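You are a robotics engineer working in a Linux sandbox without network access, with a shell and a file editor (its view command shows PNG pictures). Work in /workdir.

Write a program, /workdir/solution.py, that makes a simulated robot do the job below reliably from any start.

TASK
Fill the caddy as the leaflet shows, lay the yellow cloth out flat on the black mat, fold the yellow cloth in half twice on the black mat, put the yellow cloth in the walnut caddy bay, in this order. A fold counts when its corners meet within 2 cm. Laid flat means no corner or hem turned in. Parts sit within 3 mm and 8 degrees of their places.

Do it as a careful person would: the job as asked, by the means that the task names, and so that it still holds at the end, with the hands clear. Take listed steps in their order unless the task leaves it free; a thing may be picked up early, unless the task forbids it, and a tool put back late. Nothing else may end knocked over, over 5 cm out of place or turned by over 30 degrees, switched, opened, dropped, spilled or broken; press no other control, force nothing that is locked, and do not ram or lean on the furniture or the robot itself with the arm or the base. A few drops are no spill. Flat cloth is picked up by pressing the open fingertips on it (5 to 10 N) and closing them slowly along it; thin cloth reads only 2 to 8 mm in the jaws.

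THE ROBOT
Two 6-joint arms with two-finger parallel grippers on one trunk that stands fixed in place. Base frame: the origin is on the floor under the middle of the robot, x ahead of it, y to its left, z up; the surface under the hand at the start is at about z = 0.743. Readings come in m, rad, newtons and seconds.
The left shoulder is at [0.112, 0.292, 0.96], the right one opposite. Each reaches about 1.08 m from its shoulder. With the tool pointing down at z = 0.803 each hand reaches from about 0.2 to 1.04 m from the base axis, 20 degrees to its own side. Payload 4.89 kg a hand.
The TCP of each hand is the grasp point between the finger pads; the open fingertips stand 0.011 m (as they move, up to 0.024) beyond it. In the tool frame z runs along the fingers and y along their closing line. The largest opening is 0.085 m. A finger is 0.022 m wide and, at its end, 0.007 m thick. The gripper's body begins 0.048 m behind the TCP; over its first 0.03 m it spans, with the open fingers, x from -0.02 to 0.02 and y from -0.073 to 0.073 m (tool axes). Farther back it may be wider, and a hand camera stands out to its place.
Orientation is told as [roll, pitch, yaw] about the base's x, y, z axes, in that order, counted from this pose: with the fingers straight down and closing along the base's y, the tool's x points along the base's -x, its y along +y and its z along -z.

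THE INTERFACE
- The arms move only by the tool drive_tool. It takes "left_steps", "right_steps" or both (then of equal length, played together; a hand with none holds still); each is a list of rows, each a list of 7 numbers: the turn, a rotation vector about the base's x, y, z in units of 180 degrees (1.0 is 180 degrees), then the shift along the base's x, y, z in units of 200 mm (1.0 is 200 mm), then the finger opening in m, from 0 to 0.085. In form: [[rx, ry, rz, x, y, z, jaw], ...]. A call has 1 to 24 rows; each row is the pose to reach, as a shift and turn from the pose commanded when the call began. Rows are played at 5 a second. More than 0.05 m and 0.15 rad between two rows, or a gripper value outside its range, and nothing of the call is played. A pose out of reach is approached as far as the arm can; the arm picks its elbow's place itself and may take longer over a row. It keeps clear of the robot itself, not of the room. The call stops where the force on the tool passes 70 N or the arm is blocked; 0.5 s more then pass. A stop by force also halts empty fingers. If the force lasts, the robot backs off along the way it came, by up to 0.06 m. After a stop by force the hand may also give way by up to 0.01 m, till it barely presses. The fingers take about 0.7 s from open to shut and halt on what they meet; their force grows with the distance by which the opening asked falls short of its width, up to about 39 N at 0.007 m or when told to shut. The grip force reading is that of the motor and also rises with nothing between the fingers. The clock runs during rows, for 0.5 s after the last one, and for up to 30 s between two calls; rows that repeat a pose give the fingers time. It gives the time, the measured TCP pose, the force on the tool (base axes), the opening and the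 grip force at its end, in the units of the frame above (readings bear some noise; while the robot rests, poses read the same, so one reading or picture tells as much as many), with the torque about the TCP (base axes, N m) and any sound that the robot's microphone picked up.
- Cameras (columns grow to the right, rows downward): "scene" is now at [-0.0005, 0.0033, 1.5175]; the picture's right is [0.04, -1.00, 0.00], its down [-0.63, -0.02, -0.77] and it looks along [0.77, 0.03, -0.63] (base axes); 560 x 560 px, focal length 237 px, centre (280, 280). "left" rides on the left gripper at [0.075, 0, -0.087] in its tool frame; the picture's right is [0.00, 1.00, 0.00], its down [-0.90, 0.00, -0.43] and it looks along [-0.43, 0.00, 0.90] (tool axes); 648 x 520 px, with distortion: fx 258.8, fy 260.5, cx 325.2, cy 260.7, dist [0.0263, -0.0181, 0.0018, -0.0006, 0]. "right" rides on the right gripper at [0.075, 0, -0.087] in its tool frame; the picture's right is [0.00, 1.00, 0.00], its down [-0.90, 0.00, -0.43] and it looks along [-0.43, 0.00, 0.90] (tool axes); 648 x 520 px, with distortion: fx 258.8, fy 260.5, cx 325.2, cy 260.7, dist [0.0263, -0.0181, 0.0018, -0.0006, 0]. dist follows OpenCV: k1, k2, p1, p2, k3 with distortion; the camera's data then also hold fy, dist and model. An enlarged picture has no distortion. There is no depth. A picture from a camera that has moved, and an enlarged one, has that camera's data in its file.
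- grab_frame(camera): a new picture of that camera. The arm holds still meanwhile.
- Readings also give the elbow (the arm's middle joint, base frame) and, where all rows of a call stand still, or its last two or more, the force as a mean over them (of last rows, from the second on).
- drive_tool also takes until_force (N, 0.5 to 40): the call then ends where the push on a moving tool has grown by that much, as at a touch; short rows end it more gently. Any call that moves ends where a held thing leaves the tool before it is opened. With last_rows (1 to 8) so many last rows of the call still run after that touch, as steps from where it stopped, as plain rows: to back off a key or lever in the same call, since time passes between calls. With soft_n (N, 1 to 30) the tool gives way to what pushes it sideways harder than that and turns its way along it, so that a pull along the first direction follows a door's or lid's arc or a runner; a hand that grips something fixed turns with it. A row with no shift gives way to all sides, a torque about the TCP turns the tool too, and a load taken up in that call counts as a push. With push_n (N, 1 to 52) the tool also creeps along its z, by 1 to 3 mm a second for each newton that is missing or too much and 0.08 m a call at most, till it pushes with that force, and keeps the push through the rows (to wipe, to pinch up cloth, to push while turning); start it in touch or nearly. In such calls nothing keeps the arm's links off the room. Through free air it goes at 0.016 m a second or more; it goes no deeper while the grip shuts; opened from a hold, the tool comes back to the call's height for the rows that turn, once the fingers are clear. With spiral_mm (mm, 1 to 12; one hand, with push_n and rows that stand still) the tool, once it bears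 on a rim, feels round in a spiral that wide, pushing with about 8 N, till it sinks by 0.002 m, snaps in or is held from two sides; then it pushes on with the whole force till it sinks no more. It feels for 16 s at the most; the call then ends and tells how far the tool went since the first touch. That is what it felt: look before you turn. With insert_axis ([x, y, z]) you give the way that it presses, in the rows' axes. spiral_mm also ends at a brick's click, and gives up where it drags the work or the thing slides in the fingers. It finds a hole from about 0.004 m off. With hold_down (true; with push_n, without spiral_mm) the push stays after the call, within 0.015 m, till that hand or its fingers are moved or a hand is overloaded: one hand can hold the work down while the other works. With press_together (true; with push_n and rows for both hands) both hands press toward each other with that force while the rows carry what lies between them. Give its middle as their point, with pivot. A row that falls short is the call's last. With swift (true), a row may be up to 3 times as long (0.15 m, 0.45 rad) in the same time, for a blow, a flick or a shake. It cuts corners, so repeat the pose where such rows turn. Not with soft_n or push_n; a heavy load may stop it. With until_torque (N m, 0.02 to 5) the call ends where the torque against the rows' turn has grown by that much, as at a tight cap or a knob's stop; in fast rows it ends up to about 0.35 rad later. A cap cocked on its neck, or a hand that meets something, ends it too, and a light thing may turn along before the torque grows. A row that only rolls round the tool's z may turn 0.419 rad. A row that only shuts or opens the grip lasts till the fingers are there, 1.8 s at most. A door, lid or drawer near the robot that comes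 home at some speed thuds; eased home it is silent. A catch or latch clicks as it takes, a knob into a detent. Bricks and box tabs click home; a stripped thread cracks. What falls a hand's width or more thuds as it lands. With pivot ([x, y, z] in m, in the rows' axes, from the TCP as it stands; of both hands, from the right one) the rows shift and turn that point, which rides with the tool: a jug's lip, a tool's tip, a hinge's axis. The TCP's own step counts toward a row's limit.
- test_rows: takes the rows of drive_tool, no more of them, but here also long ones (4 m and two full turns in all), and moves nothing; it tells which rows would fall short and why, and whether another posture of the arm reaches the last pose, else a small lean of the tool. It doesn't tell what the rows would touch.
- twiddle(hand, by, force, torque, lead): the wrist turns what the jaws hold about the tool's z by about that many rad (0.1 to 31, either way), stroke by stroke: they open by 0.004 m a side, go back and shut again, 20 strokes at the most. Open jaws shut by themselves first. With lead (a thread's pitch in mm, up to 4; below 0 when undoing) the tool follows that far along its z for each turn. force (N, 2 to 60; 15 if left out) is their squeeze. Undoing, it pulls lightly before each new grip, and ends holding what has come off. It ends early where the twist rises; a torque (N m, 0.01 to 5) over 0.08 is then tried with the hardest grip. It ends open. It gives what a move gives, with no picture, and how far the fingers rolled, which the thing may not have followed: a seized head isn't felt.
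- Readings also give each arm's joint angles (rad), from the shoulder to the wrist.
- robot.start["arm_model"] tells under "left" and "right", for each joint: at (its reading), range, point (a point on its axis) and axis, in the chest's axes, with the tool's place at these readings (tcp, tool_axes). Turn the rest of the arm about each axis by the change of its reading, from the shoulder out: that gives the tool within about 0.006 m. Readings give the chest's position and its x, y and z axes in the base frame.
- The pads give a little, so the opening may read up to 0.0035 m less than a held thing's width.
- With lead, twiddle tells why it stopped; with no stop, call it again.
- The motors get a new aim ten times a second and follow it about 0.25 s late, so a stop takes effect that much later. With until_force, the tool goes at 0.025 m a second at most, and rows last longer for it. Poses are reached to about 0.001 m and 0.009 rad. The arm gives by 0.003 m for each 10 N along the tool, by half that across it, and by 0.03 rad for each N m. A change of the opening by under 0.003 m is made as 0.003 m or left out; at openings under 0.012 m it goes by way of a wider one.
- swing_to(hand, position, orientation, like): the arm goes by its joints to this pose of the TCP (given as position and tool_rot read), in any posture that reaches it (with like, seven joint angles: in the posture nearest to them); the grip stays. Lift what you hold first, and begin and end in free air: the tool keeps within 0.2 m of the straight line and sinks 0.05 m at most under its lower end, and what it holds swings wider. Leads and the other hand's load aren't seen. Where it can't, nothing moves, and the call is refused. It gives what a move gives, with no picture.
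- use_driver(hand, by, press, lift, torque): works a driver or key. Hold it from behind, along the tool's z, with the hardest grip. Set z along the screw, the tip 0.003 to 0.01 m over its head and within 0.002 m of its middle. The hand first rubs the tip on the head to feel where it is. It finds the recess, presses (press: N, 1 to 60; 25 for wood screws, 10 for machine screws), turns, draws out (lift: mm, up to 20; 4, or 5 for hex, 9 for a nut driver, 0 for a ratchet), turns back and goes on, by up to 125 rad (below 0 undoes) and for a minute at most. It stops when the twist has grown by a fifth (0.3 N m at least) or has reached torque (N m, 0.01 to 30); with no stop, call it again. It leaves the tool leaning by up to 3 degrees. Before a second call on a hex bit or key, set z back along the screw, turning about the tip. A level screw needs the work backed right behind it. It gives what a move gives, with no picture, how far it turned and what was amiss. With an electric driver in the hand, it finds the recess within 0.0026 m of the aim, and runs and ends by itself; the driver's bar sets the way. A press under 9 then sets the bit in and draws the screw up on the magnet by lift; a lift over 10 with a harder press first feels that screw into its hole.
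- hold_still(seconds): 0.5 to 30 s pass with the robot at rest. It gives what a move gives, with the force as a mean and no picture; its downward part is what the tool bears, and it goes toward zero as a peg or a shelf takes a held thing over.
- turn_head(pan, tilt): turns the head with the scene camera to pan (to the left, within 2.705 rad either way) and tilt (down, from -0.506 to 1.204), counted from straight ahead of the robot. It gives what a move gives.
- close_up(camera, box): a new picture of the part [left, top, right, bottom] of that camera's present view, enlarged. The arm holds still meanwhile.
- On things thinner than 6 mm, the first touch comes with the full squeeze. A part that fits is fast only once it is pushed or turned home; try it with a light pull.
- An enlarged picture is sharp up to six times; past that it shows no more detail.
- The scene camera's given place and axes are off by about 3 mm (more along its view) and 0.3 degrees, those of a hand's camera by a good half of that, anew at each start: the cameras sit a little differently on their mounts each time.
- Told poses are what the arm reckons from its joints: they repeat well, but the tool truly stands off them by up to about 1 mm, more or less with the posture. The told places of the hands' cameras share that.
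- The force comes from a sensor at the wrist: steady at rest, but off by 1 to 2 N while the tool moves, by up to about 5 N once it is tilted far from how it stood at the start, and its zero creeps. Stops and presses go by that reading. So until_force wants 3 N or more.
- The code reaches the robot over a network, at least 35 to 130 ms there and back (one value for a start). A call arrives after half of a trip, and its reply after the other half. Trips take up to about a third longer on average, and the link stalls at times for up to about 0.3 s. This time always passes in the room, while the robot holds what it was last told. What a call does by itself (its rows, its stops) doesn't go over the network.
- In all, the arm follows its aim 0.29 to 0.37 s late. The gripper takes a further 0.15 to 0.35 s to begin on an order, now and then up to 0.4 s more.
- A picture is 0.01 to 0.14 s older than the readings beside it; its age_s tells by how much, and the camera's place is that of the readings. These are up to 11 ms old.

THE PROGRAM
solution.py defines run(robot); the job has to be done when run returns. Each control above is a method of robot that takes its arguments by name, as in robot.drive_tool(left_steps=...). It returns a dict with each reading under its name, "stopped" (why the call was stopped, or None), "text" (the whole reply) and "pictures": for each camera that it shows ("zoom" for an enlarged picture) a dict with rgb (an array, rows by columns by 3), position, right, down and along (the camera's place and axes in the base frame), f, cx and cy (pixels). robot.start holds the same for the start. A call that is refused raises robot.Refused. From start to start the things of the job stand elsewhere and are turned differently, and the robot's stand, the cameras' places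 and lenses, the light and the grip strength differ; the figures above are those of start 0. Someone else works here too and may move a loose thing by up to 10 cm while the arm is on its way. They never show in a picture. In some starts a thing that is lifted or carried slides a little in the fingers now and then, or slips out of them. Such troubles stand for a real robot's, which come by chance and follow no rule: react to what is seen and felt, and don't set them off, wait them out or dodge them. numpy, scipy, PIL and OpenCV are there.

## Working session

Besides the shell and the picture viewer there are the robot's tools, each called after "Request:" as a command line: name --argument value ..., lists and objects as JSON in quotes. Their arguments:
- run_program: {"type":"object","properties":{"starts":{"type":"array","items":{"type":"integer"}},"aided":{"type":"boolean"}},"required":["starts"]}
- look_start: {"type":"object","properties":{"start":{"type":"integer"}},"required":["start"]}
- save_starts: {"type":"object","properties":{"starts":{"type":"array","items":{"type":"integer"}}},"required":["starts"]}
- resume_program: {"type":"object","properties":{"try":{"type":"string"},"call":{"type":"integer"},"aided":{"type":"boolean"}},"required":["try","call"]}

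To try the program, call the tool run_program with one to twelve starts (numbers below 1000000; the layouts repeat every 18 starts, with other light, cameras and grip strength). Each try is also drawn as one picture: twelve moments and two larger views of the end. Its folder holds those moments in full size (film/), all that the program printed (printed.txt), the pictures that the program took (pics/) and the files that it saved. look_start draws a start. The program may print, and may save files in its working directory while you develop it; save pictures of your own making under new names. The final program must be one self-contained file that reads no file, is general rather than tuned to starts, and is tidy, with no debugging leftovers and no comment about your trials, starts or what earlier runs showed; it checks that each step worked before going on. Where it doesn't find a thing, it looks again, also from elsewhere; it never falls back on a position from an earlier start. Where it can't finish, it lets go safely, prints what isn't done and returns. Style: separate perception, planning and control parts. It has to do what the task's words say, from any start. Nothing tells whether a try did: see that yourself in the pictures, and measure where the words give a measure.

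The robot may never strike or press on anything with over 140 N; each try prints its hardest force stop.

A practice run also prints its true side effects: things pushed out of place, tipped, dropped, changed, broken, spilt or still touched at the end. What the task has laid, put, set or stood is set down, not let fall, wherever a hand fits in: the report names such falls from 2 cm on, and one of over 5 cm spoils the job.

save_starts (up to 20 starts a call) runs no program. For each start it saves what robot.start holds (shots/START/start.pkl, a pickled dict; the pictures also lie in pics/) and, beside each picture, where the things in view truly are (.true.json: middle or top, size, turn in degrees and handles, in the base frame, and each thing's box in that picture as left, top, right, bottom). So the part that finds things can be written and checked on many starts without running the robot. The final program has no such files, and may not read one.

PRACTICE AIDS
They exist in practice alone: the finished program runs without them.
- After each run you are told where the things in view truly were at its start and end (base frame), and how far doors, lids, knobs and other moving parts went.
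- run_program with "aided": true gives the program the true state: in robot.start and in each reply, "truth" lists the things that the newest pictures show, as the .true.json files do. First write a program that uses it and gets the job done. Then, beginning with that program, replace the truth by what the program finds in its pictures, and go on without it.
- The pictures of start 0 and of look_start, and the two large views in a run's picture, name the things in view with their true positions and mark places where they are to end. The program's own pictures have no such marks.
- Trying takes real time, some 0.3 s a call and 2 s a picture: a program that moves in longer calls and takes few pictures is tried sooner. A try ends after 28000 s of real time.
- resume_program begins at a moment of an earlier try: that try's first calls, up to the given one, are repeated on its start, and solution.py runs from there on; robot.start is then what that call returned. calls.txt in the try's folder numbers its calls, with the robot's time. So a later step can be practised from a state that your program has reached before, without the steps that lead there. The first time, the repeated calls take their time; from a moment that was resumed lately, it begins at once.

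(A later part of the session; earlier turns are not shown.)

View /workdir/pics/m.png

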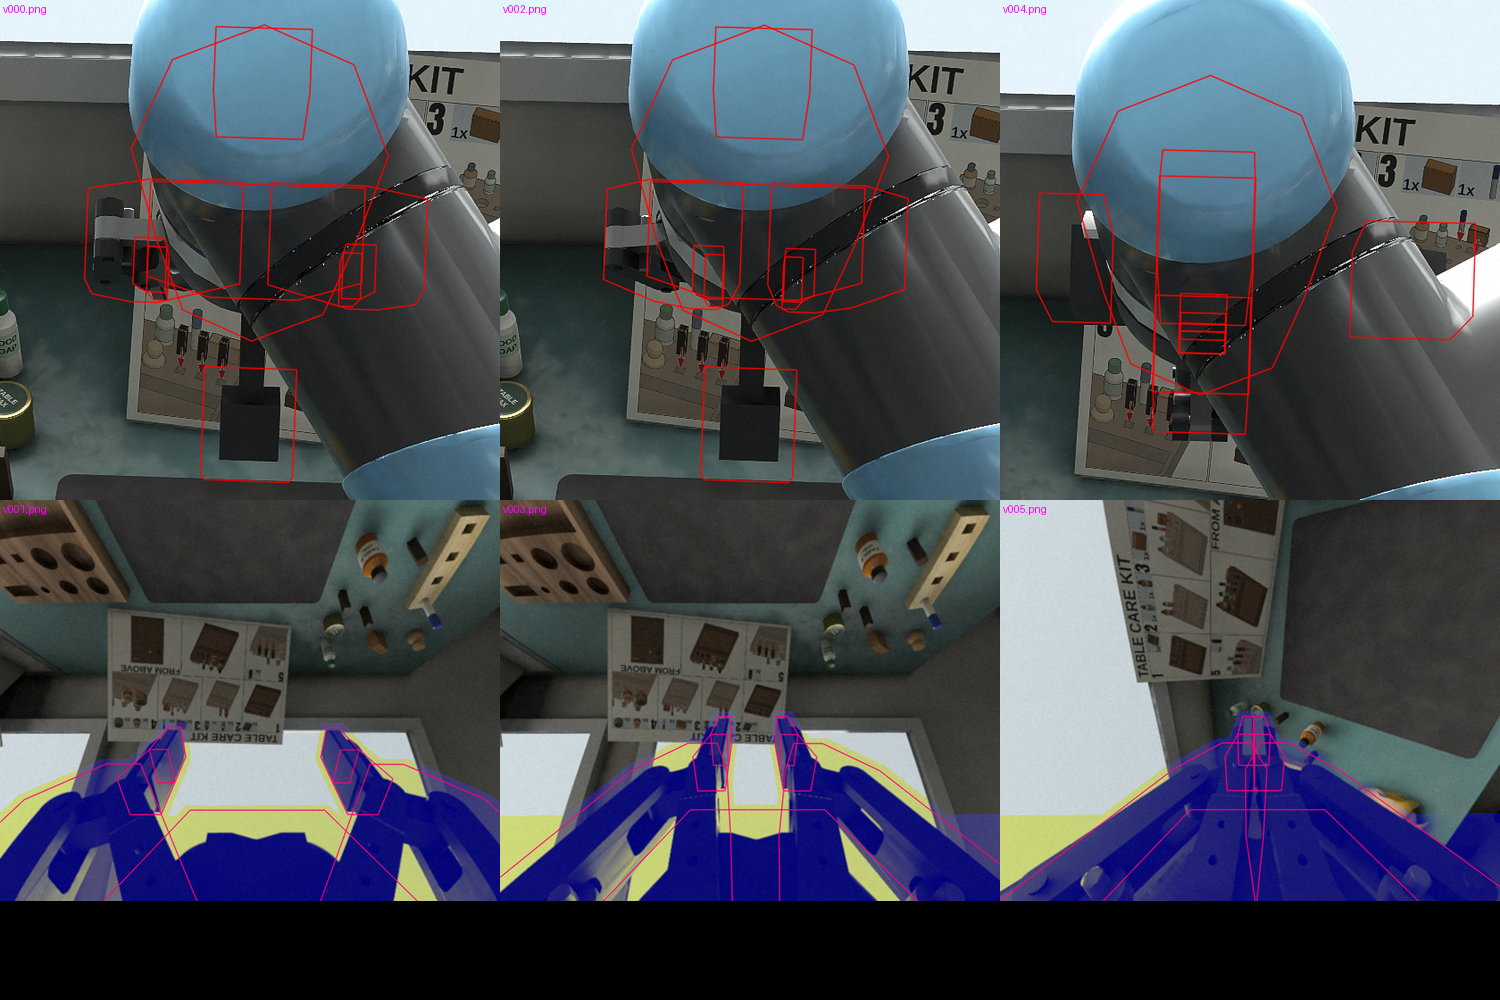

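```bash
cd /workdir && ls && cat src/a_geometry.py
```

```text
__pycache__
cl0.py
cl1.py
colstat.py
dev.py
last.sh
lib0.py
mont.py
pics
runs
shots
solution.py
src
start0
t_find.py
tab.py
vn.sh
vv.sh
import copy
import itertools
from dataclasses import dataclass, field, replace

import cv2
import numpy as np
from scipy import ndimage, optimize
from scipy.spatial.transform import Rotation

# =============================================================================
# Geometry: frames, cameras and the arms' reach
# =============================================================================

LEFT, RIGHT = "left", "right"
HANDS = (LEFT, RIGHT)
OUTWARD = {LEFT: 1.0, RIGHT: -1.0}
UP = np.array([0.0, 0.0, 1.0])
FINGERS_DOWN = np.diag([-1.0, 1.0, -1.0])
MAX_JAW = 0.085


def unit(v):
    v = np.asarray(v, float)
    return v / max(np.linalg.norm(v), 1e-12)


def dist(a, b):
    return float(np.linalg.norm(np.asarray(a, float) - np.asarray(b, float)))


def heading(angle):
    return np.array([np.cos(angle), np.sin(angle)])


def bearing(v):
    return float(np.arctan2(v[1], v[0]))


def across(v):
    """The plane vector v turned left by a right angle."""
    return np.array([-v[1], v[0]])


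def wrap(angle, period=2 * np.pi):
    return (angle + period / 2) % period - period / 2


def at_height(xy, z):
    return np.array([xy[0], xy[1], z], float)


def turn(rotvec):
    return Rotation.from_rotvec(rotvec).as_matrix()


def turn_z(angle):
    c, s = np.cos(angle), np.sin(angle)
    return np.array([[c, -s, 0.0], [s, c, 0.0], [0.0, 0.0, 1.0]])


def turn_between(a, b):
    """The shortest rotation that takes direction a to direction b."""
    axis = np.cross(a, b)
    return turn(unit(axis) * np.arctan2(np.linalg.norm(axis), np.dot(a, b)))


def tool_axes(yaw=0.0, lean=(0.0, 0.0)):
    """Tool axes: fingers down and turned by yaw, then pointed toward the plane vector lean by its length (rad)."""
    return turn([lean[1], -lean[0], 0.0]) @ turn_z(yaw) @ FINGERS_DOWN


def yaw_and_lean(axes):
    swing = turn_between(-UP, axes[:, 2])
    rotvec = Rotation.from_matrix(swing).as_rotvec()
    upright = swing.T @ axes @ FINGERS_DOWN
    return bearing(upright[:, 0]), np.array([-rotvec[1], rotvec[0]])


@dataclass
class Pose:
    """A place and three axes (columns) in the base frame."""
    p: np.ndarray
    axes: np.ndarray

    def __matmul__(self, other):
        return Pose(self.p + self.axes @ other.p, self.axes @ other.axes)

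    def inverse(self):
        return Pose(-self.axes.T @ self.p, self.axes.T)

    def shifted(self, shift):
        return Pose(self.p + shift, self.axes)

    def raised(self, height):
        return self.shifted(height * UP)

    def at_z(self, z):
        return Pose(at_height(self.p, z), self.axes)

    def to_base(self, points):
        return np.asarray(points) @ self.axes.T + self.p

    def to_local(self, points):
        return (np.asarray(points) - self.p) @ self.axes


def fingertip_reach(jaw):
    """How far the fingertips stand beyond the TCP at this opening."""
    return 0.024 - 0.057 + np.sqrt(0.057 ** 2 - (jaw / 2 - 0.006) ** 2)


class View:
    """A picture together with its camera."""

    def __init__(self, picture, camera):
        self.camera = camera
        self.gain = np.ones(3)
        self.hidden = None
        self.rgb = np.ascontiguousarray(picture["rgb"])
        axes = np.column_stack([picture[name] for name in ("right", "down", "along")])
        u, _, vt = np.linalg.svd(axes)
        self.pose = Pose(np.array(picture["position"], float), u @ vt)
        self.focal = np.array([picture["f"], picture.get("fy", picture["f"])], float)
        self.centre = np.array([picture["cx"], picture["cy"]], float) - 0.5
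        self.lens = np.array(picture.get("dist", np.zeros(5)), float)
        self.size = np.array(self.rgb.shape[1::-1])

    def _distort(self, xy):
        if not self.lens.any():
            return xy
        k1, k2, p1, p2, k3 = self.lens
        x, y = xy[..., 0], xy[..., 1]
        r2 = x * x + y * y
        capped = np.minimum(r2, 3.2)
        radial = 1 + capped * (k1 + capped * (k2 + capped * k3))
        return np.stack([x * radial + 2 * p1 * x * y + p2 * (capped + 2 * x * x),
                         y * radial + p1 * (capped + 2 * y * y) + 2 * p2 * x * y], -1)

    def project(self, points):
        local = self.pose.to_local(points)
        return self._distort(local[..., :2] / np.maximum(local[..., 2:], 1e-3)) * self.focal + self.centre

    def rays(self, pixels):
        target = (np.asarray(pixels, float) - self.centre) / self.focal
        xy = target
        for _ in range(6 if self.lens.any() else 0):
            xy = xy + target - self._distort(xy)
        return np.concatenate([xy, np.ones_like(xy[..., :1])], -1) @ self.pose.axes.T

    def on_plane(self, pixels, z):
        rays = self.rays(pixels)
        return self.pose.p + rays * (z - self.pose.p[2]) / np.minimum(rays[..., 2:], -1e-6)

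    def corrected(self, errors):
        """The same picture, with its camera moved by the mounting error given for it."""
        view = copy.copy(self)
        if self.camera in errors:
            view.pose = self.pose @ errors[self.camera]
        return view

    def shows(self, pixels, margin=0):
        """Which pixels lie inside the picture and are not hidden by the hand."""
        inside = np.all((pixels >= margin) & (pixels <= self.size - 1 - margin), -1)
        return inside if self.hidden is None else inside & (sample(self.hidden, pixels) == 0)


def sample(image, pixels):
    """Bilinear samples of an image at (column, row) places; zero outside it."""
    pixels = np.asarray(pixels, np.float32)
    flat = pixels.reshape(-1, 2)
    padded = np.concatenate([flat, np.zeros((-len(flat) % 1024, 2), np.float32)]).reshape(-1, 1024, 2)
    values = cv2.remap(image, padded, None, cv2.INTER_LINEAR)
    return values.reshape(-1, *image.shape[2:])[:len(flat)].reshape(*pixels.shape[:-1], *image.shape[2:])


class Grid:
    """A level map of the table: rows run along x, columns along y."""

    def __init__(self, low, high, step):
        self.low, self.step = np.array(low[:2], float), step
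        self.shape = tuple(int(n) for n in np.ceil((np.array(high[:2]) - self.low) / step))

    @classmethod
    def around(cls, centre, half, step):
        return cls(np.asarray(centre[:2]) - half, np.asarray(centre[:2]) + half, step)

    def points(self, z):
        rows, columns = np.indices(self.shape)
        return np.stack([self.low[0] + rows * self.step, self.low[1] + columns * self.step, np.full(self.shape, z)], -1)

    def to_xy(self, pixels):
        return np.asarray(pixels, float)[..., ::-1] * self.step + self.low

    def to_pixels(self, xy):
        return ((np.asarray(xy, float)[..., :2] - self.low) / self.step)[..., ::-1]

    def rectify(self, view, image, z):
        return sample(image, view.project(self.points(z)))


class ArmModel:
    """Closed-form reach of one arm, with the lengths taken from the robot's own arm model."""

    def __init__(self, model, chest):
        points = np.array(model["point"]) + chest
        tcp = np.array(model["tcp"]) + chest
        normal = unit(model["axis"][1])

        def in_plane(v):
            return float(np.linalg.norm(v - normal * (v @ normal)))

        self.base = points[0]
        self.upper, self.fore = in_plane(points[3] - points[1]), in_plane(points[4] - points[3])
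        self.offset = float((tcp - self.base) @ normal)
        tool_z = np.array(model["tool_axes"])[2]
        self.hand = float((tcp - points[5]) @ tool_z)
        self.wrist = in_plane(tcp - self.hand * tool_z - points[5])
        self.roll_limit = model["range"][6][1] - 0.05

    def azimuth(self, point):
        reach = point[:2] - self.base[:2]
        return bearing(reach) - np.arcsin(np.clip(self.offset / np.linalg.norm(reach), -1, 1))

    def posture(self, pose):
        """The reach to spare (negative where the pose can't be taken) and the wrist's two joint centres."""
        centre = pose.p - self.hand * pose.axes[:, 2]
        azimuth = self.azimuth(centre)
        radial, normal = at_height(heading(azimuth), 0), at_height(heading(azimuth + np.pi / 2), 0)
        link = np.cross(pose.axes[:, 2], normal)
        if np.linalg.norm(link) < 0.3:
            return -1.0, centre, centre
        link = unit(link)
        first = centre - self.wrist * link
        span = np.hypot((first - self.base) @ radial, first[2] - self.base[2])
        roll = np.arccos(np.clip(-pose.axes[:, 0] @ link, -1, 1))
        spare = min(self.upper + self.fore - 0.003 - span, span - 0.16)
        return (spare if roll < self.roll_limit else -1.0), centre, first - self.offset * normal

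    def spare(self, pose):
        return self.posture(pose)[0]

    def reaches(self, *poses):
        return all(self.spare(pose) > 0 for pose in poses)

    def leaning(self, point, yaw, lean=(0.0, 0.0), spare=0.01):
        """The pose at this point, leaning away from the shoulder no more than the reach asks."""
        outward = heading(self.azimuth(point))
        poses = [Pose(np.array(point, float), tool_axes(yaw, lean + outward * extra)) for extra in np.arange(0, 1.45, 0.05)]
        return next((pose for pose in poses if self.spare(pose) > spare), max(poses, key=self.spare))


def slab(x, stations):
    """Corners of a convex piece that spans +-x, from (z, y from, y to) stations."""
    return np.array([[sx * x, y, z] for z, *ys in stations for y in ys for sx in (-1, 1)])


def finger_pieces(jaw):
    """The fingers, their links and the palm as convex pieces in the tool frame."""
    tip, half = fingertip_reach(jaw), jaw / 2
    finger = [slab(0.011, [(tip, half, half + 0.007), (tip - 0.02, half, half + 0.009)]),
              slab(0.011, [(tip - 0.02, half, half + 0.009), (tip - 0.038, half, half + 0.014)]),
              slab(0.0195, [(tip - 0.039, half + 0.002, half + 0.015), (tip - 0.055, half - 0.004, half + 0.031),
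                            (-0.078, 0.006, 0.060 + 0.3 * half), (-0.095, 0.006, 0.045)])]
    palm = [slab(0.02, [(-0.048, -0.02, 0.02), (-0.09, -0.045, 0.045)])]
    return finger + [piece * (1, -1, 1) for piece in finger] + palm


def hand_pieces(jaw):
    """The whole hand with its camera as convex pieces in the tool frame."""
    ring = np.array([[*heading(a) * 0.043, z] for a in np.arange(8) * np.pi / 4 for z in (-0.072, -0.2)])
    camera = slab(0.021, [(-0.08, -0.018, 0.018), (-0.125, -0.018, 0.018)]) + (0.083, 0, 0)
    plug = slab(0.012, [(-0.095, -0.018, 0.018), (-0.15, -0.018, 0.018)]) - (0.05, 0, 0)
    return finger_pieces(jaw) + [ring, camera, plug]
```

```bash
cd /workdir && cat src/b1_kit.py src/b2_see.py
```

```text
# =============================================================================
# What the things of the job look like, and where the leaflet puts the parts
# =============================================================================

TABLE_Z = 0.740
MAT_Z = 0.743
MAT_SIDE = 0.37
CADDY_Z = 0.774
CADDY_SIZE = (0.324, 0.220)
BAY_Z = 0.746
BAY_CENTRE = (-0.056, 0.0)
BAY_SIZE = (0.196, 0.204)
LEAFLET_SIZE = (0.193, 0.42, 0.265)
CLOTH_SIDE = 0.30


@dataclass(frozen=True)
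class Hole:
    """A hole in the caddy's own frame (x toward its back): round with one size, square with two."""
    centre: tuple
    size: tuple


HOLES = {
    "oil": Hole((0.1281, 0.0764), (0.035,)),
    "soap": Hole((0.1300, 0.0202), (0.029,)),
    "pen": Hole((0.1340, -0.0280), (0.014,)),
    "cork": Hole((0.1340, -0.0763), (0.023, 0.051)),
    "tin": Hole((0.0779, 0.0775), (0.0455,)),
    "applicator": Hole((0.0779, 0.0202), (0.036,)),
    "stick 1": Hole((0.0739, -0.0241), (0.014, 0.014)),
    "stick 2": Hole((0.0739, -0.0571), (0.014, 0.014)),
    "stick 3": Hole((0.0739, -0.0901), (0.014, 0.014)),
}


# =============================================================================
# Perception: colours, edges and the fixed things on the table
# =============================================================================

def ramp(value, low, high):
    return np.clip((value - low) / (high - low), 0.0, 1.0)


def colours(view):
    """Redness and blueness (log ratios to green) and brightness of the white-balanced picture."""
    rgb = cv2.GaussianBlur(view.rgb.astype(np.float32), (0, 0), 0.8) * view.gain.astype(np.float32)
    logs = np.log(rgb + 4.0)
    return logs[..., 0] - logs[..., 1], logs[..., 2] - logs[..., 1], rgb[..., 1]


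def table_colour(view):
    """How far each pixel looks like the table's teal top, from 0 to 1."""
    red, blue, _ = colours(view)
    return ramp(-red, 0.05, 0.13) * ramp(blue, -0.2, -0.1) * ramp(-blue, -0.3, -0.18)


def grey_gain(rgb):
    """The gains that make the middle one of these colours grey."""
    logs = np.log(rgb.reshape(-1, 3).astype(float) + 2.0)
    return np.exp(-np.median(logs - logs[:, 1:2], axis=0))


def level_pose(x, y, yaw, z=0.0):
    return Pose(np.array([x, y, z], float), turn_z(yaw))


def corners_of(centre, size, z):
    signs = np.array([[-1, -1], [1, -1], [1, 1], [-1, 1]])
    return np.column_stack([np.asarray(centre) + signs * np.asarray(size) / 2, np.full(4, z)])


def rim(centre, size, z, spacing, margin=0.002):
    """Points along a level circle or rectangle, and their outward normals."""
    if len(size) == 1:
        angles = np.linspace(0, 2 * np.pi, max(12, int(np.pi * size[0] / spacing)), endpoint=False)
        normals = np.column_stack([np.cos(angles), np.sin(angles), 0 * angles])
        return at_height(centre, z) + normals * size[0] / 2, normals
    points, normals = [], []
    corners = corners_of(centre, size, z)
    for a, b in zip(corners, np.roll(corners, -1, 0)):
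        along = unit(b - a)
        for step in np.linspace(margin, dist(a, b) - margin, max(3, int(dist(a, b) / spacing))):
            points.append(a + along * step)
            normals.append(np.cross(along, UP))
    return np.array(points), np.array(normals)


def picture_normals(view, points, normals):
    """Pixels of level outline points, the outline's outward direction there, and pixels per metre across it."""
    pixels = view.project(points)
    tangent = view.project(points + 1e-3 * np.cross(UP, normals)) - pixels
    outward = view.project(points + 1e-3 * normals) - pixels
    direction = np.column_stack([tangent[:, 1], -tangent[:, 0]]) / np.linalg.norm(tangent, axis=1, keepdims=True)
    scale = np.sum(direction * outward, axis=1)
    return pixels, direction * np.sign(scale)[:, None], np.abs(scale) * 1e3


def steepest_step(image, pixels, directions, reach, rising=False):
    """Offsets (px) to the steepest step of the image along each direction, and how steep it is."""
    longest = float(np.max(reach))
    offsets = np.arange(-longest - 3, longest + 3.01, 0.5)
    sideways = np.column_stack([-directions[:, 1], directions[:, 0]])
    line = pixels[:, None] + offsets[:, None] * directions[:, None]
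    profile = sum(sample(image, line + k * sideways[:, None]) for k in (-1.5, 0.0, 1.5)) / 3
    slope = ndimage.gaussian_filter1d(profile.reshape(*line.shape[:2], -1), 2.0, axis=1, order=1) * 2
    slope = slope.mean(-1) if rising else np.sqrt((slope ** 2).mean(-1))
    allowed = np.abs(offsets) <= np.broadcast_to(reach, len(pixels))[:, None]
    best = np.argmax(np.where(allowed, slope, -np.inf), axis=1)
    before, peak, after = (slope[np.arange(len(best)), best + k] for k in (-1, 0, 1))
    is_peak = (peak >= before) & (peak >= after)
    nudge = 0.25 * (after - before) / np.maximum(2 * peak - before - after, 1e-6)
    return offsets[best] + np.where(is_peak, nudge, 0.0), np.where(is_peak, peak, 0.0)


def best_match(grid, layers, yaws):
    """The level pose that best fits a template: layers of (map, [(centre, size, weight), ...]) rectangles."""
    best = (-np.inf, None)
    half = int(0.3 / grid.step)
    local = Grid((-half * grid.step,) * 2, ((half + 0.5) * grid.step,) * 2, grid.step).points(0.0)
    for yaw in yaws:
        xy = (local @ turn_z(yaw))[..., :2]
        score = 0.0
        for image, boxes in layers:
            masks = [(np.all(np.abs(xy - centre) <= np.array(size) / 2, -1), weight) for centre, size, weight in boxes]
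            kernel = sum(mask * weight / mask.sum() for mask, weight in masks)
            score = score + cv2.filter2D(image, -1, kernel.astype(np.float32), borderType=cv2.BORDER_CONSTANT)
        row, column = np.unravel_index(np.argmax(score), score.shape)
        if score[row, column] > best[0]:
            best = (score[row, column], level_pose(*grid.to_xy((column, row)), yaw))
    return best


def border_boxes(size, width, weight):
    """Template rectangles that frame a rectangle from outside (width > 0) or inside (width < 0)."""
    x, y = size
    return [((s * (x + width) / 2, 0), (abs(width), y), weight / 4) for s in (-1, 1)] + \
           [((0, s * (y + width) / 2), (x, abs(width)), weight / 4) for s in (-1, 1)]


def find_mat(view):
    """The black mat: a square that is not teal, framed by teal."""
    grid = Grid((0.1, -0.8), (1.4, 0.8), 0.005)
    teal = grid.rectify(view, table_colour(view), MAT_Z)
    red, blue, _ = colours(view)
    grey = grid.rectify(view, 1 - ramp(np.hypot(red, blue), 0.1, 0.2), MAT_Z)
    size = (MAT_SIDE, MAT_SIDE)
    score, pose = best_match(grid, [(teal, border_boxes(size, 0.02, 1.0) + border_boxes(size, -0.02, -1.0)),
                                    (grey, [((0, 0), size, 0.5)])], np.radians(np.arange(-44, 45, 2)))
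    return pose if score > 0.8 else None


def find_caddy(view):
    """The walnut caddy: a brown rectangle with dark holes at one end."""
    grid = Grid((0.1, -0.9), (1.4, 0.8), 0.004)
    red, blue, bright = colours(view)
    brown = ramp(red, 0.05, 0.13) * ramp(blue, -0.55, -0.4)
    shade = np.log(cv2.GaussianBlur(bright, (0, 0), view.focal[0] * 0.015) + 4) - np.log(bright + 4)
    holes = [(hole.centre, np.resize(hole.size, 2) * 0.8, 1 / len(HOLES)) for hole in HOLES.values()]
    frame = border_boxes(CADDY_SIZE, 0.02, -0.5) + border_boxes(CADDY_SIZE, -0.02, 0.5) + [((0, 0), CADDY_SIZE, 0.5)]
    layers = [(grid.rectify(view, brown, CADDY_Z), frame), (grid.rectify(view, np.clip(shade, -0.5, 0.5), CADDY_Z), holes)]
    _, coarse = best_match(grid, layers, np.radians(np.arange(-180, 180, 10)))
    score, pose = best_match(grid, layers, bearing(coarse.axes[:, 0]) + np.radians(np.arange(-8, 8.1, 1)))
    return pose if score > 0.65 else None


def find_leaflet(view, mat):
    """The leaflet's stand, by the line where its sheet meets the table behind the mat."""
    grid = Grid(mat.p[:2] + (0.1, -0.55), mat.p[:2] + (0.6, 0.45), 0.005)
    teal = grid.rectify(view, table_colour(view), TABLE_Z)
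    front, width = -LEAFLET_SIZE[0] / 2, LEAFLET_SIZE[1]
    boxes = [((front - 0.012, 0), (0.02, width), 1.0), ((front + 0.02, 0), (0.035, width), -1.0),
             ((front + 0.012, width / 2 + 0.03), (0.02, 0.04), 0.2), ((front + 0.012, -width / 2 - 0.03), (0.02, 0.04), 0.2)]
    score, pose = best_match(grid, [(teal, boxes)], np.radians(np.arange(-30, 31, 2)))
    return pose if score > 0.7 else None


def mat_outline(mat, eye):
    """The mat's outline as seen from eye: its lower edge on the sides that face the eye."""
    points, normals = rim((0, 0), (MAT_SIDE, MAT_SIDE), MAT_Z, 0.008, margin=0.025)
    facing = np.sum((mat.to_local(eye) - points) * normals, axis=1) > 0
    points[facing, 2] = TABLE_Z
    return points, normals


def caddy_outline(holes):
    """The rims of the bay and of these holes."""
    rims = [rim(BAY_CENTRE, BAY_SIZE, CADDY_Z, 0.012, margin=0.01)]
    rims += [rim(hole.centre, hole.size, CADDY_Z, 0.003) for hole in holes]
    return np.concatenate([r[0] for r in rims]), np.concatenate([r[1] for r in rims])


def nudge(values):
    """The small change of pose given by three shifts and a rotation vector."""
    return Pose(np.array(values[:3], float), turn(values[3:6]))


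def slid(pose, values):
    """The pose shifted in x and y and turned about the vertical."""
    return Pose(pose.p + (values[0], values[1], 0.0), turn_z(values[2]) @ pose.axes)


def adjust(sightings, things, cameras, reaches=(0.012, 0.006, 0.003, 0.0015, 0.0015)):
    """Fits the level poses of things, and the mounting errors of these cameras, to the edges in the pictures.

    sightings: (view, name of a thing, outline points, their normals). Returns the things' poses, the cameras'
    errors, and for each sighting the share of its visible points that lie on an edge.
    """
    names = list(things)
    spread = np.concatenate([[0.02, 0.02, 0.1]] * len(names)
                            + [[0.003, 0.003, 0.005] + [0.005] * 3 if c == "scene" else [0.0015] * 3 + [0.003] * 3
                               for c in cameras])

    def unpack(x):
        x = x * spread
        poses = {name: slid(things[name], x[3 * i:3 * i + 3]) for i, name in enumerate(names)}
        return poses, {c: nudge(x[3 * len(names) + 6 * i:][:6]) for i, c in enumerate(cameras)}

    def misses(x, edges):
        poses, errors = unpack(x)
        return [np.sum((view.corrected(errors).project(poses[name].to_base(points)) - found) * directions, axis=1) / scale
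                for view, name, points, found, directions, scale, _ in edges]

    x = np.zeros(len(spread))
    for reach in reaches:
        poses, errors = unpack(x)
        edges = []
        for view, name, points, normals in sightings:
            pixels, directions, scale = picture_normals(view.corrected(errors), poses[name].to_base(points),
                                                        normals @ poses[name].axes.T)
            seen = view.shows(pixels, margin=8)
            offsets, steep = steepest_step(view.rgb.mean(2, dtype=np.float32), pixels, directions,
                                           np.clip(reach * scale, 2.0, 40.0), rising=True)
            good = seen & (steep > 1.0)
            edges.append((view, name, points[good], (pixels + offsets[:, None] * directions)[good],
                          directions[good], scale[good], seen.sum()))
        noise = max(reach / 6, 0.0003)

        def residuals(x):
            scaled = np.concatenate(misses(x, edges)) / noise
            return np.concatenate([np.sign(scaled) * np.sqrt(np.log1p(scaled ** 2)), x])

        x = optimize.least_squares(residuals, x, max_nfev=25).x
    shares = [np.sum(np.abs(miss) < 0.001) / max(edge[-1], 1) for miss, edge in zip(misses(x, edges), edges)]
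    return (*unpack(x), shares)


def silhouette(view, pose, pieces, grow=0):
    """The picture mask of convex pieces at a pose."""
    mask = np.zeros(view.rgb.shape[:2], np.uint8)
    for piece in pieces:
        hull = cv2.convexHull(np.clip(view.project(pose.to_base(piece)), -4000, 4000).astype(np.float32))
        cv2.fillConvexPoly(mask, np.round(hull * 8).astype(np.int32), 1, shift=3)
    return cv2.dilate(mask, np.ones((2 * grow + 1,) * 2, np.uint8)) if grow else mask


def own_hand_mask(view, tool, jaw):
    """Where a hand's camera sees that hand."""
    base = slab(0.041, [(-0.066, -0.045, 0.045), (-0.095, -0.06, 0.06)])
    return silhouette(view, tool, finger_pieces(jaw) + [base], grow=int(0.025 * view.focal[0]))
```

```bash
cd /workdir && cat src/c_control.py src/d_survey.py dev.py solution.py
```

```text
# =============================================================================
# Control: moves, grips and pictures
# =============================================================================

ROW_TIME = 0.2
MAX_ROWS = 24


class Rig:
    """The robot's controls in terms of absolute poses."""

    def __init__(self, robot):
        self.robot = robot
        self.reading = robot.start
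        chest = np.array(self.reading["chest position"])
        self.arm = {hand: ArmModel(robot.start["arm_model"][hand], chest) for hand in HANDS}
        self.aim = {hand: self.pose(hand) for hand in HANDS}
        self.jaw = {hand: min(self.width(hand), MAX_JAW) for hand in HANDS}
        self.lens = {camera: View(picture, camera) for camera, picture in robot.start["pictures"].items()}
        self.mount = {hand: self.pose(hand).inverse() @ self.lens[hand].pose for hand in HANDS}
        self.errors = {}
        self.gains = {camera: grey_gain(self.lens["scene"].rgb) for camera in self.lens}

    def pose(self, hand):
        axes = Rotation.from_euler("xyz", self.reading[hand + "_tool_rot"]).as_matrix() @ FINGERS_DOWN
        return Pose(np.array(self.reading[hand + "_position"], float), axes)

    def width(self, hand):
        return self.reading[hand + "_width"]

    def force(self, hand):
        return np.array(self.reading[hand + "_wrist_force"], float)

    def rest(self, seconds=0.5):
        self.reading = self.robot.hold_still(seconds=seconds)

    def play(self, rows, **options):
        """Plays {hand: [(pose, jaw), ...]}. Returns why it was stopped, or None."""
        for first in range(0, len(next(iter(rows.values()))), MAX_ROWS):
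            part = {hand: path[first:first + MAX_ROWS] for hand, path in rows.items()}
            steps = {hand + "_steps": [self._row(hand, *row) for row in path] for hand, path in part.items()}
            self.reading = self.robot.drive_tool(**steps, **options)
            stopped = self.reading["stopped"]
            short = False
            for hand, path in part.items():
                aim, self.jaw[hand] = path[-1]
                miss = dist(aim.p, self.pose(hand).p)
                short |= miss > 0.015 and "push_n" not in options
                self.aim[hand] = self.pose(hand) if stopped or miss > 0.004 or "push_n" in options else aim
            if stopped or short:
                return stopped or "the arm fell short"
        return None

    def _row(self, hand, pose, jaw):
        origin = self.aim[hand]
        rotvec = Rotation.from_matrix(pose.axes @ origin.axes.T).as_rotvec()
        return [float(x) for x in (*rotvec / np.pi, *(pose.p - origin.p) / 0.2, np.clip(jaw, 0.0, MAX_JAW))]

    def _unwound(self, hand, pose):
        """Yaw and lean of a pose, with the yaw counted the way round that the wrist can go."""
        yaw, lean = yaw_and_lean(pose.axes)
        ahead = self.arm[hand].azimuth(pose.p)
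        return np.array([ahead + wrap(yaw - ahead), *lean])

    def rows_through(self, ways, speed=0.22, spin=0.65):
        """Rows that lead each hand through its poses; the hands pass their n-th poses together."""
        last = {hand: self.aim[hand] for hand in ways}
        rows = {hand: [] for hand in ways}
        for stage in zip(*ways.values()):
            goal = dict(zip(ways, stage))
            angles = {hand: (self._unwound(hand, last[hand]), self._unwound(hand, goal[hand])) for hand in ways}
            seconds = max(max(dist(last[hand].p, goal[hand].p) / speed, dist(*angles[hand]) / spin) for hand in ways)
            count = max(1, int(np.ceil(seconds / ROW_TIME - 1e-6)))
            for hand, share in itertools.product(ways, np.arange(1, count + 1) / count):
                yaw, *lean = angles[hand][0] + share * (angles[hand][1] - angles[hand][0])
                rows[hand].append(Pose(last[hand].p + share * (goal[hand].p - last[hand].p), tool_axes(yaw, lean)))
            last = goal
        return rows

    def move(self, ways, jaw=None, speed=0.22, spin=0.65, settle=0, **options):
        """Moves {hand: pose or list of poses}. Returns why it was stopped, or None."""
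        ways = {hand: way if isinstance(way, list) else [way] for hand, way in ways.items()}
        rows = self.rows_through(ways, speed, spin)
        jaws = {hand: self.jaw[hand] if jaw is None else jaw for hand in ways}
        return self.play({hand: [(pose, jaws[hand]) for pose in path + path[-1:] * settle]
                          for hand, path in rows.items()}, **options)

    def trim(self, hand, pose, tolerance=0.0004):
        """Takes out what is left between the measured pose and this one."""
        for _ in range(3):
            if dist(self.pose(hand).p, pose.p) < tolerance:
                break
            self.aim[hand] = self.pose(hand)
            self.move({hand: pose}, settle=1)

    def set_jaws(self, hands, jaw, rows=2):
        return self.play({hand: [(self.aim[hand], jaw)] * rows for hand in hands})

    def _view(self, picture, camera):
        view = View(picture, camera).corrected(self.errors)
        view.gain = self.gains[camera]
        if camera in HANDS:
            view.hidden = own_hand_mask(view, self.pose(camera), self.width(camera))
        return view

    def look(self, camera):
        return self._view(self.robot.grab_frame(camera=camera)["pictures"][camera], camera)

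    def lens_at(self, camera, tool=None):
        """The camera's whole view as it stands, or as it would with its hand at this pose."""
        lens = copy.copy(self.lens[camera])
        if camera in HANDS:
            lens.pose = (tool or self.pose(camera)) @ self.mount[camera]
        return lens.corrected(self.errors)

    def zoom(self, camera, points, margin=0.0):
        """An enlarged picture that holds these points of the base frame, as far as the camera sees them."""
        lens = self.lens_at(camera)
        pixels = np.clip(lens.project(points).reshape(-1, 2), 0, lens.size)
        half = np.max((np.ptp(pixels, axis=0) / 2 + margin) / lens.size).clip(1 / 12, 0.45) * lens.size
        centre = np.clip((pixels.min(0) + pixels.max(0)) / 2, half, lens.size - half)
        box = [int(n) for n in (*centre - half, *centre + half)]
        return self._view(self.robot.close_up(camera=camera, box=box)["pictures"]["zoom"], camera)

    def turn_head(self, pan, tilt):
        self.reading = self.robot.turn_head(pan=pan, tilt=tilt)
        self.lens["scene"] = View(self.robot.grab_frame(camera="scene")["pictures"]["scene"], "scene")


# =============================================================================
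# The job, first stage: finding the fixed things and calibrating the cameras
# =============================================================================

TRAVEL_Z = 0.92


class Unfinished(Exception):
    """A step could not be done."""


@dataclass
class Bench:
    """The level poses of the things that stay where they are."""
    mat: Pose
    caddy: Pose
    leaflet: Pose


def rest_pose(hand):
    """A pose beside the work, out of the scene camera's way."""
    return Pose(np.array([0.48, 0.5 * OUTWARD[hand], 1.06]), tool_axes())


def step_aside(rig, *hands):
    rig.move({hand: [rig.aim[hand].at_z(max(rig.aim[hand].p[2], TRAVEL_Z)), rest_pose(hand)] for hand in hands}, speed=0.24)


def balance_on_mat(view, mat):
    """The gains that make the mat grey in this picture."""
    pixels = view.project(mat.to_base(Grid.around((0, 0), MAT_SIDE / 2 - 0.02, 0.01).points(MAT_Z)))
    return grey_gain(sample(view.rgb.astype(np.float32), pixels[view.shows(pixels)]))


def find_bench(rig):
    """Finds mat, caddy and leaflet with the scene camera, turning the head if one of them is not seen."""
    pan, tilt = rig.reading["head pan, tilt"]
    for glance in (None, (0.0, 0.8), (0.3, 0.7), (-0.3, 0.7), (0.0, 1.0), (pan, tilt)):
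        if glance:
            rig.turn_head(*glance)
        view = rig.zoom("scene", corners_of((0.8, 0.0), (0.9, 1.0), TABLE_Z))
        mat = find_mat(view)
        if mat is None:
            continue
        view.gain = rig.gains["scene"] = balance_on_mat(view, mat)
        caddy, leaflet = find_caddy(view), find_leaflet(view, mat)
        if caddy is not None and leaflet is not None:
            return Bench(mat, caddy, leaflet)
    raise Unfinished("the mat, the caddy or the leaflet was not found")


def calibrate(rig, bench):
    """Looks at the caddy's holes and the mat's edges from all round, and fits the cameras' mounts to that."""
    holes = bench.caddy.to_base([0.06, 0.0, CADDY_Z + 0.11])
    corner = bench.mat.to_base([-0.06, 0.06, MAT_Z + 0.25])
    whole_caddy = bench.caddy.to_base(corners_of((0, 0), CADDY_SIZE, CADDY_Z))
    whole_mat = bench.mat.to_base(corners_of((0, 0), (MAT_SIDE, MAT_SIDE), MAT_Z))
    scene = rig.zoom("scene", np.vstack([whole_caddy, whole_mat]), margin=6)
    views = {"mat": [scene], "caddy": [scene]}
    for yaw in (-2.2, -0.9, 0.0, 0.9, 2.2):
        rig.move({RIGHT: rig.arm[RIGHT].leaning(holes, yaw), LEFT: rig.arm[LEFT].leaning(corner, yaw - 0.4)}, settle=2)
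        views["caddy"].append(rig.zoom(RIGHT, whole_caddy, margin=10))
        views["mat"].append(rig.zoom(LEFT, whole_mat, margin=10))
    rig.move({RIGHT: rig.arm[RIGHT].leaning(bench.mat.to_base([-0.04, -0.1, MAT_Z + 0.28]), 0.0),
              LEFT: rest_pose(LEFT)}, settle=2)
    both = rig.zoom(RIGHT, np.vstack([whole_caddy, whole_mat]))
    sightings = [(view, "mat", *mat_outline(bench.mat, view.pose.p)) for view in views["mat"] + [both]]
    sightings += [(view, "caddy", *caddy_outline(HOLES.values())) for view in views["caddy"] + [both]]
    log_sightings(sightings, bench)
    poses, rig.errors, shares = adjust(sightings, {"mat": bench.mat, "caddy": bench.caddy}, list(rig.lens))
    bench.mat, bench.caddy = poses["mat"], poses["caddy"]
    rig.gains[LEFT] = balance_on_mat(views["mat"][3], bench.mat)
    rig.gains[RIGHT] = balance_on_mat(both, bench.mat)
    return shares
"""dev harness: loads src/*.py into one namespace and wraps the robot with logging"""
import glob, time, pickle, os, sys, json
import numpy as np
from PIL import Image
for _f in sorted(glob.glob('/workdir/src/*.py')):
    exec(compile(open(_f).read(), _f, 'exec'), globals())
np.set_printoptions(precision=4, suppress=True, linewidth=200)
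_LOG=None
def log(*a):
    global _LOG
    if _LOG is None: _LOG=open('log.txt','a')
    print(*a,file=_LOG,flush=True)
class Spy:
    def __init__(s,robot,start=None):
        s.r=robot; s.Refused=robot.Refused; s.start=robot.start; s.truth=robot.start.get('truth'); s.n=0; s.things={}
        s.note(robot.start)
        if 'arm_model' not in s.start or len(s.start['pictures'])<3:
            st=dict(robot.hold_still(seconds=0.5)); st['arm_model']=pickle.load(open('/workdir/shots/0/start.pkl','rb'))['arm_model']
            st['pictures']={}
            for c in ('scene','left','right'):
                r=robot.grab_frame(camera=c); st['pictures'][c]=r['pictures'][c]; s.note(r)
            s.start=st
    def note(s,r):
        if r.get('truth'):
            s.truth=r['truth']
            for t in s.truth: s.things[t['name']]=t
    def __getattr__(s,name):
        def f(**kw):
            t=time.time(); r=getattr(s.r,name)(**kw); s.n+=1; s.note(r)
            m=f"#{s.n} {name} real {time.time()-t:.1f} t={r.get('time')}"
            m+=' '+str({k:v for k,v in kw.items() if 'steps' not in k})
            for h in ('left','right'):
                if h+'_steps' in kw or (name=='hold_still'):
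                    m+=f" | {h} n={len(kw.get(h+'_steps',[]))} {r[h+'_position']} {r[h+'_tool_rot']} w={r[h+'_width']} g={r[h+'_grasp_force']} F={r[h+'_wrist_force']}"
            if r.get('stopped'): m+=' STOP '+r['stopped'][:90]
            extra=[k for k in r if k not in KNOWN and not k.startswith(('left','right','chest')) and 'times;' not in k]
            if extra and name!='test_rows': m+=' EXTRA '+str({k:r[k] for k in extra})
            log(m); return r
        return f
KNOWN={'stopped','text','time','head pan, tilt','truth','pictures','taken'}
_N=[0]
def save(img,tag=''):
    img=np.ascontiguousarray(img).copy()
    if tag: cv2.putText(img,tag,(5,img.shape[0]-8),0,0.6,(0,255,255),1)
    Image.fromarray(img).save(f'v{_N[0]:03d}.png'); _N[0]+=1
def load_view(png):
    d=json.load(open(png[:-4]+'.json')); d['rgb']=np.array(Image.open(png).convert('RGB')); return View(d,os.path.basename(png)[4:-4])
def log_sightings(s,b): pickle.dump((s,b),open('sight.pkl','wb'))
def draw_pieces(v,pose,pieces,img=None,col=(255,0,0)):
    img=v.rgb.copy() if img is None else img
    for p in pieces:
        h=cv2.convexHull(np.clip(v.project(pose.to_base(p)),-4000,4000).astype(np.float32)); cv2.polylines(img,[np.round(h*8).astype(np.int32)],True,col,1,cv2.LINE_AA,3)
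    return img
import sys,os
sys.path.insert(0,'/workdir')
from dev import *
def run(robot):
    spy=Spy(robot); rig=Rig(spy)
    step_aside(rig,*HANDS)
    b=find_bench(rig); log(b)
    t=time.time(); sh=calibrate(rig,b)
    print(np.round(sh,2),b.mat.p,bearing(b.mat.axes[:,0]),b.caddy.p,bearing(b.caddy.axes[:,0]),b.leaflet.p-b.mat.p,bearing(b.leaflet.axes[:,0]))
    for c,e in rig.errors.items(): print(c,e.p*1000,Rotation.from_matrix(e.axes).as_rotvec(degrees=True))
    if abs(b.mat.p[0]-0.51)<0.02:
      for yaw,jaw in ((0,0.085),(0,0.03),(np.pi/2,0.0)):
        rig.move({RIGHT:Pose(np.array([0.5,0,1.1]),tool_axes(yaw,(0.7,0)))},jaw=jaw,settle=3)
        P=rig.pose(RIGHT); v=rig.zoom('scene',P.to_base(np.concatenate(hand_pieces(jaw))),4); save(draw_pieces(v,P,hand_pieces(jaw)))
        v=rig.look(RIGHT); o=draw_pieces(v,P,finger_pieces(jaw)); o[v.hidden>0,2]=120; save(o)
```

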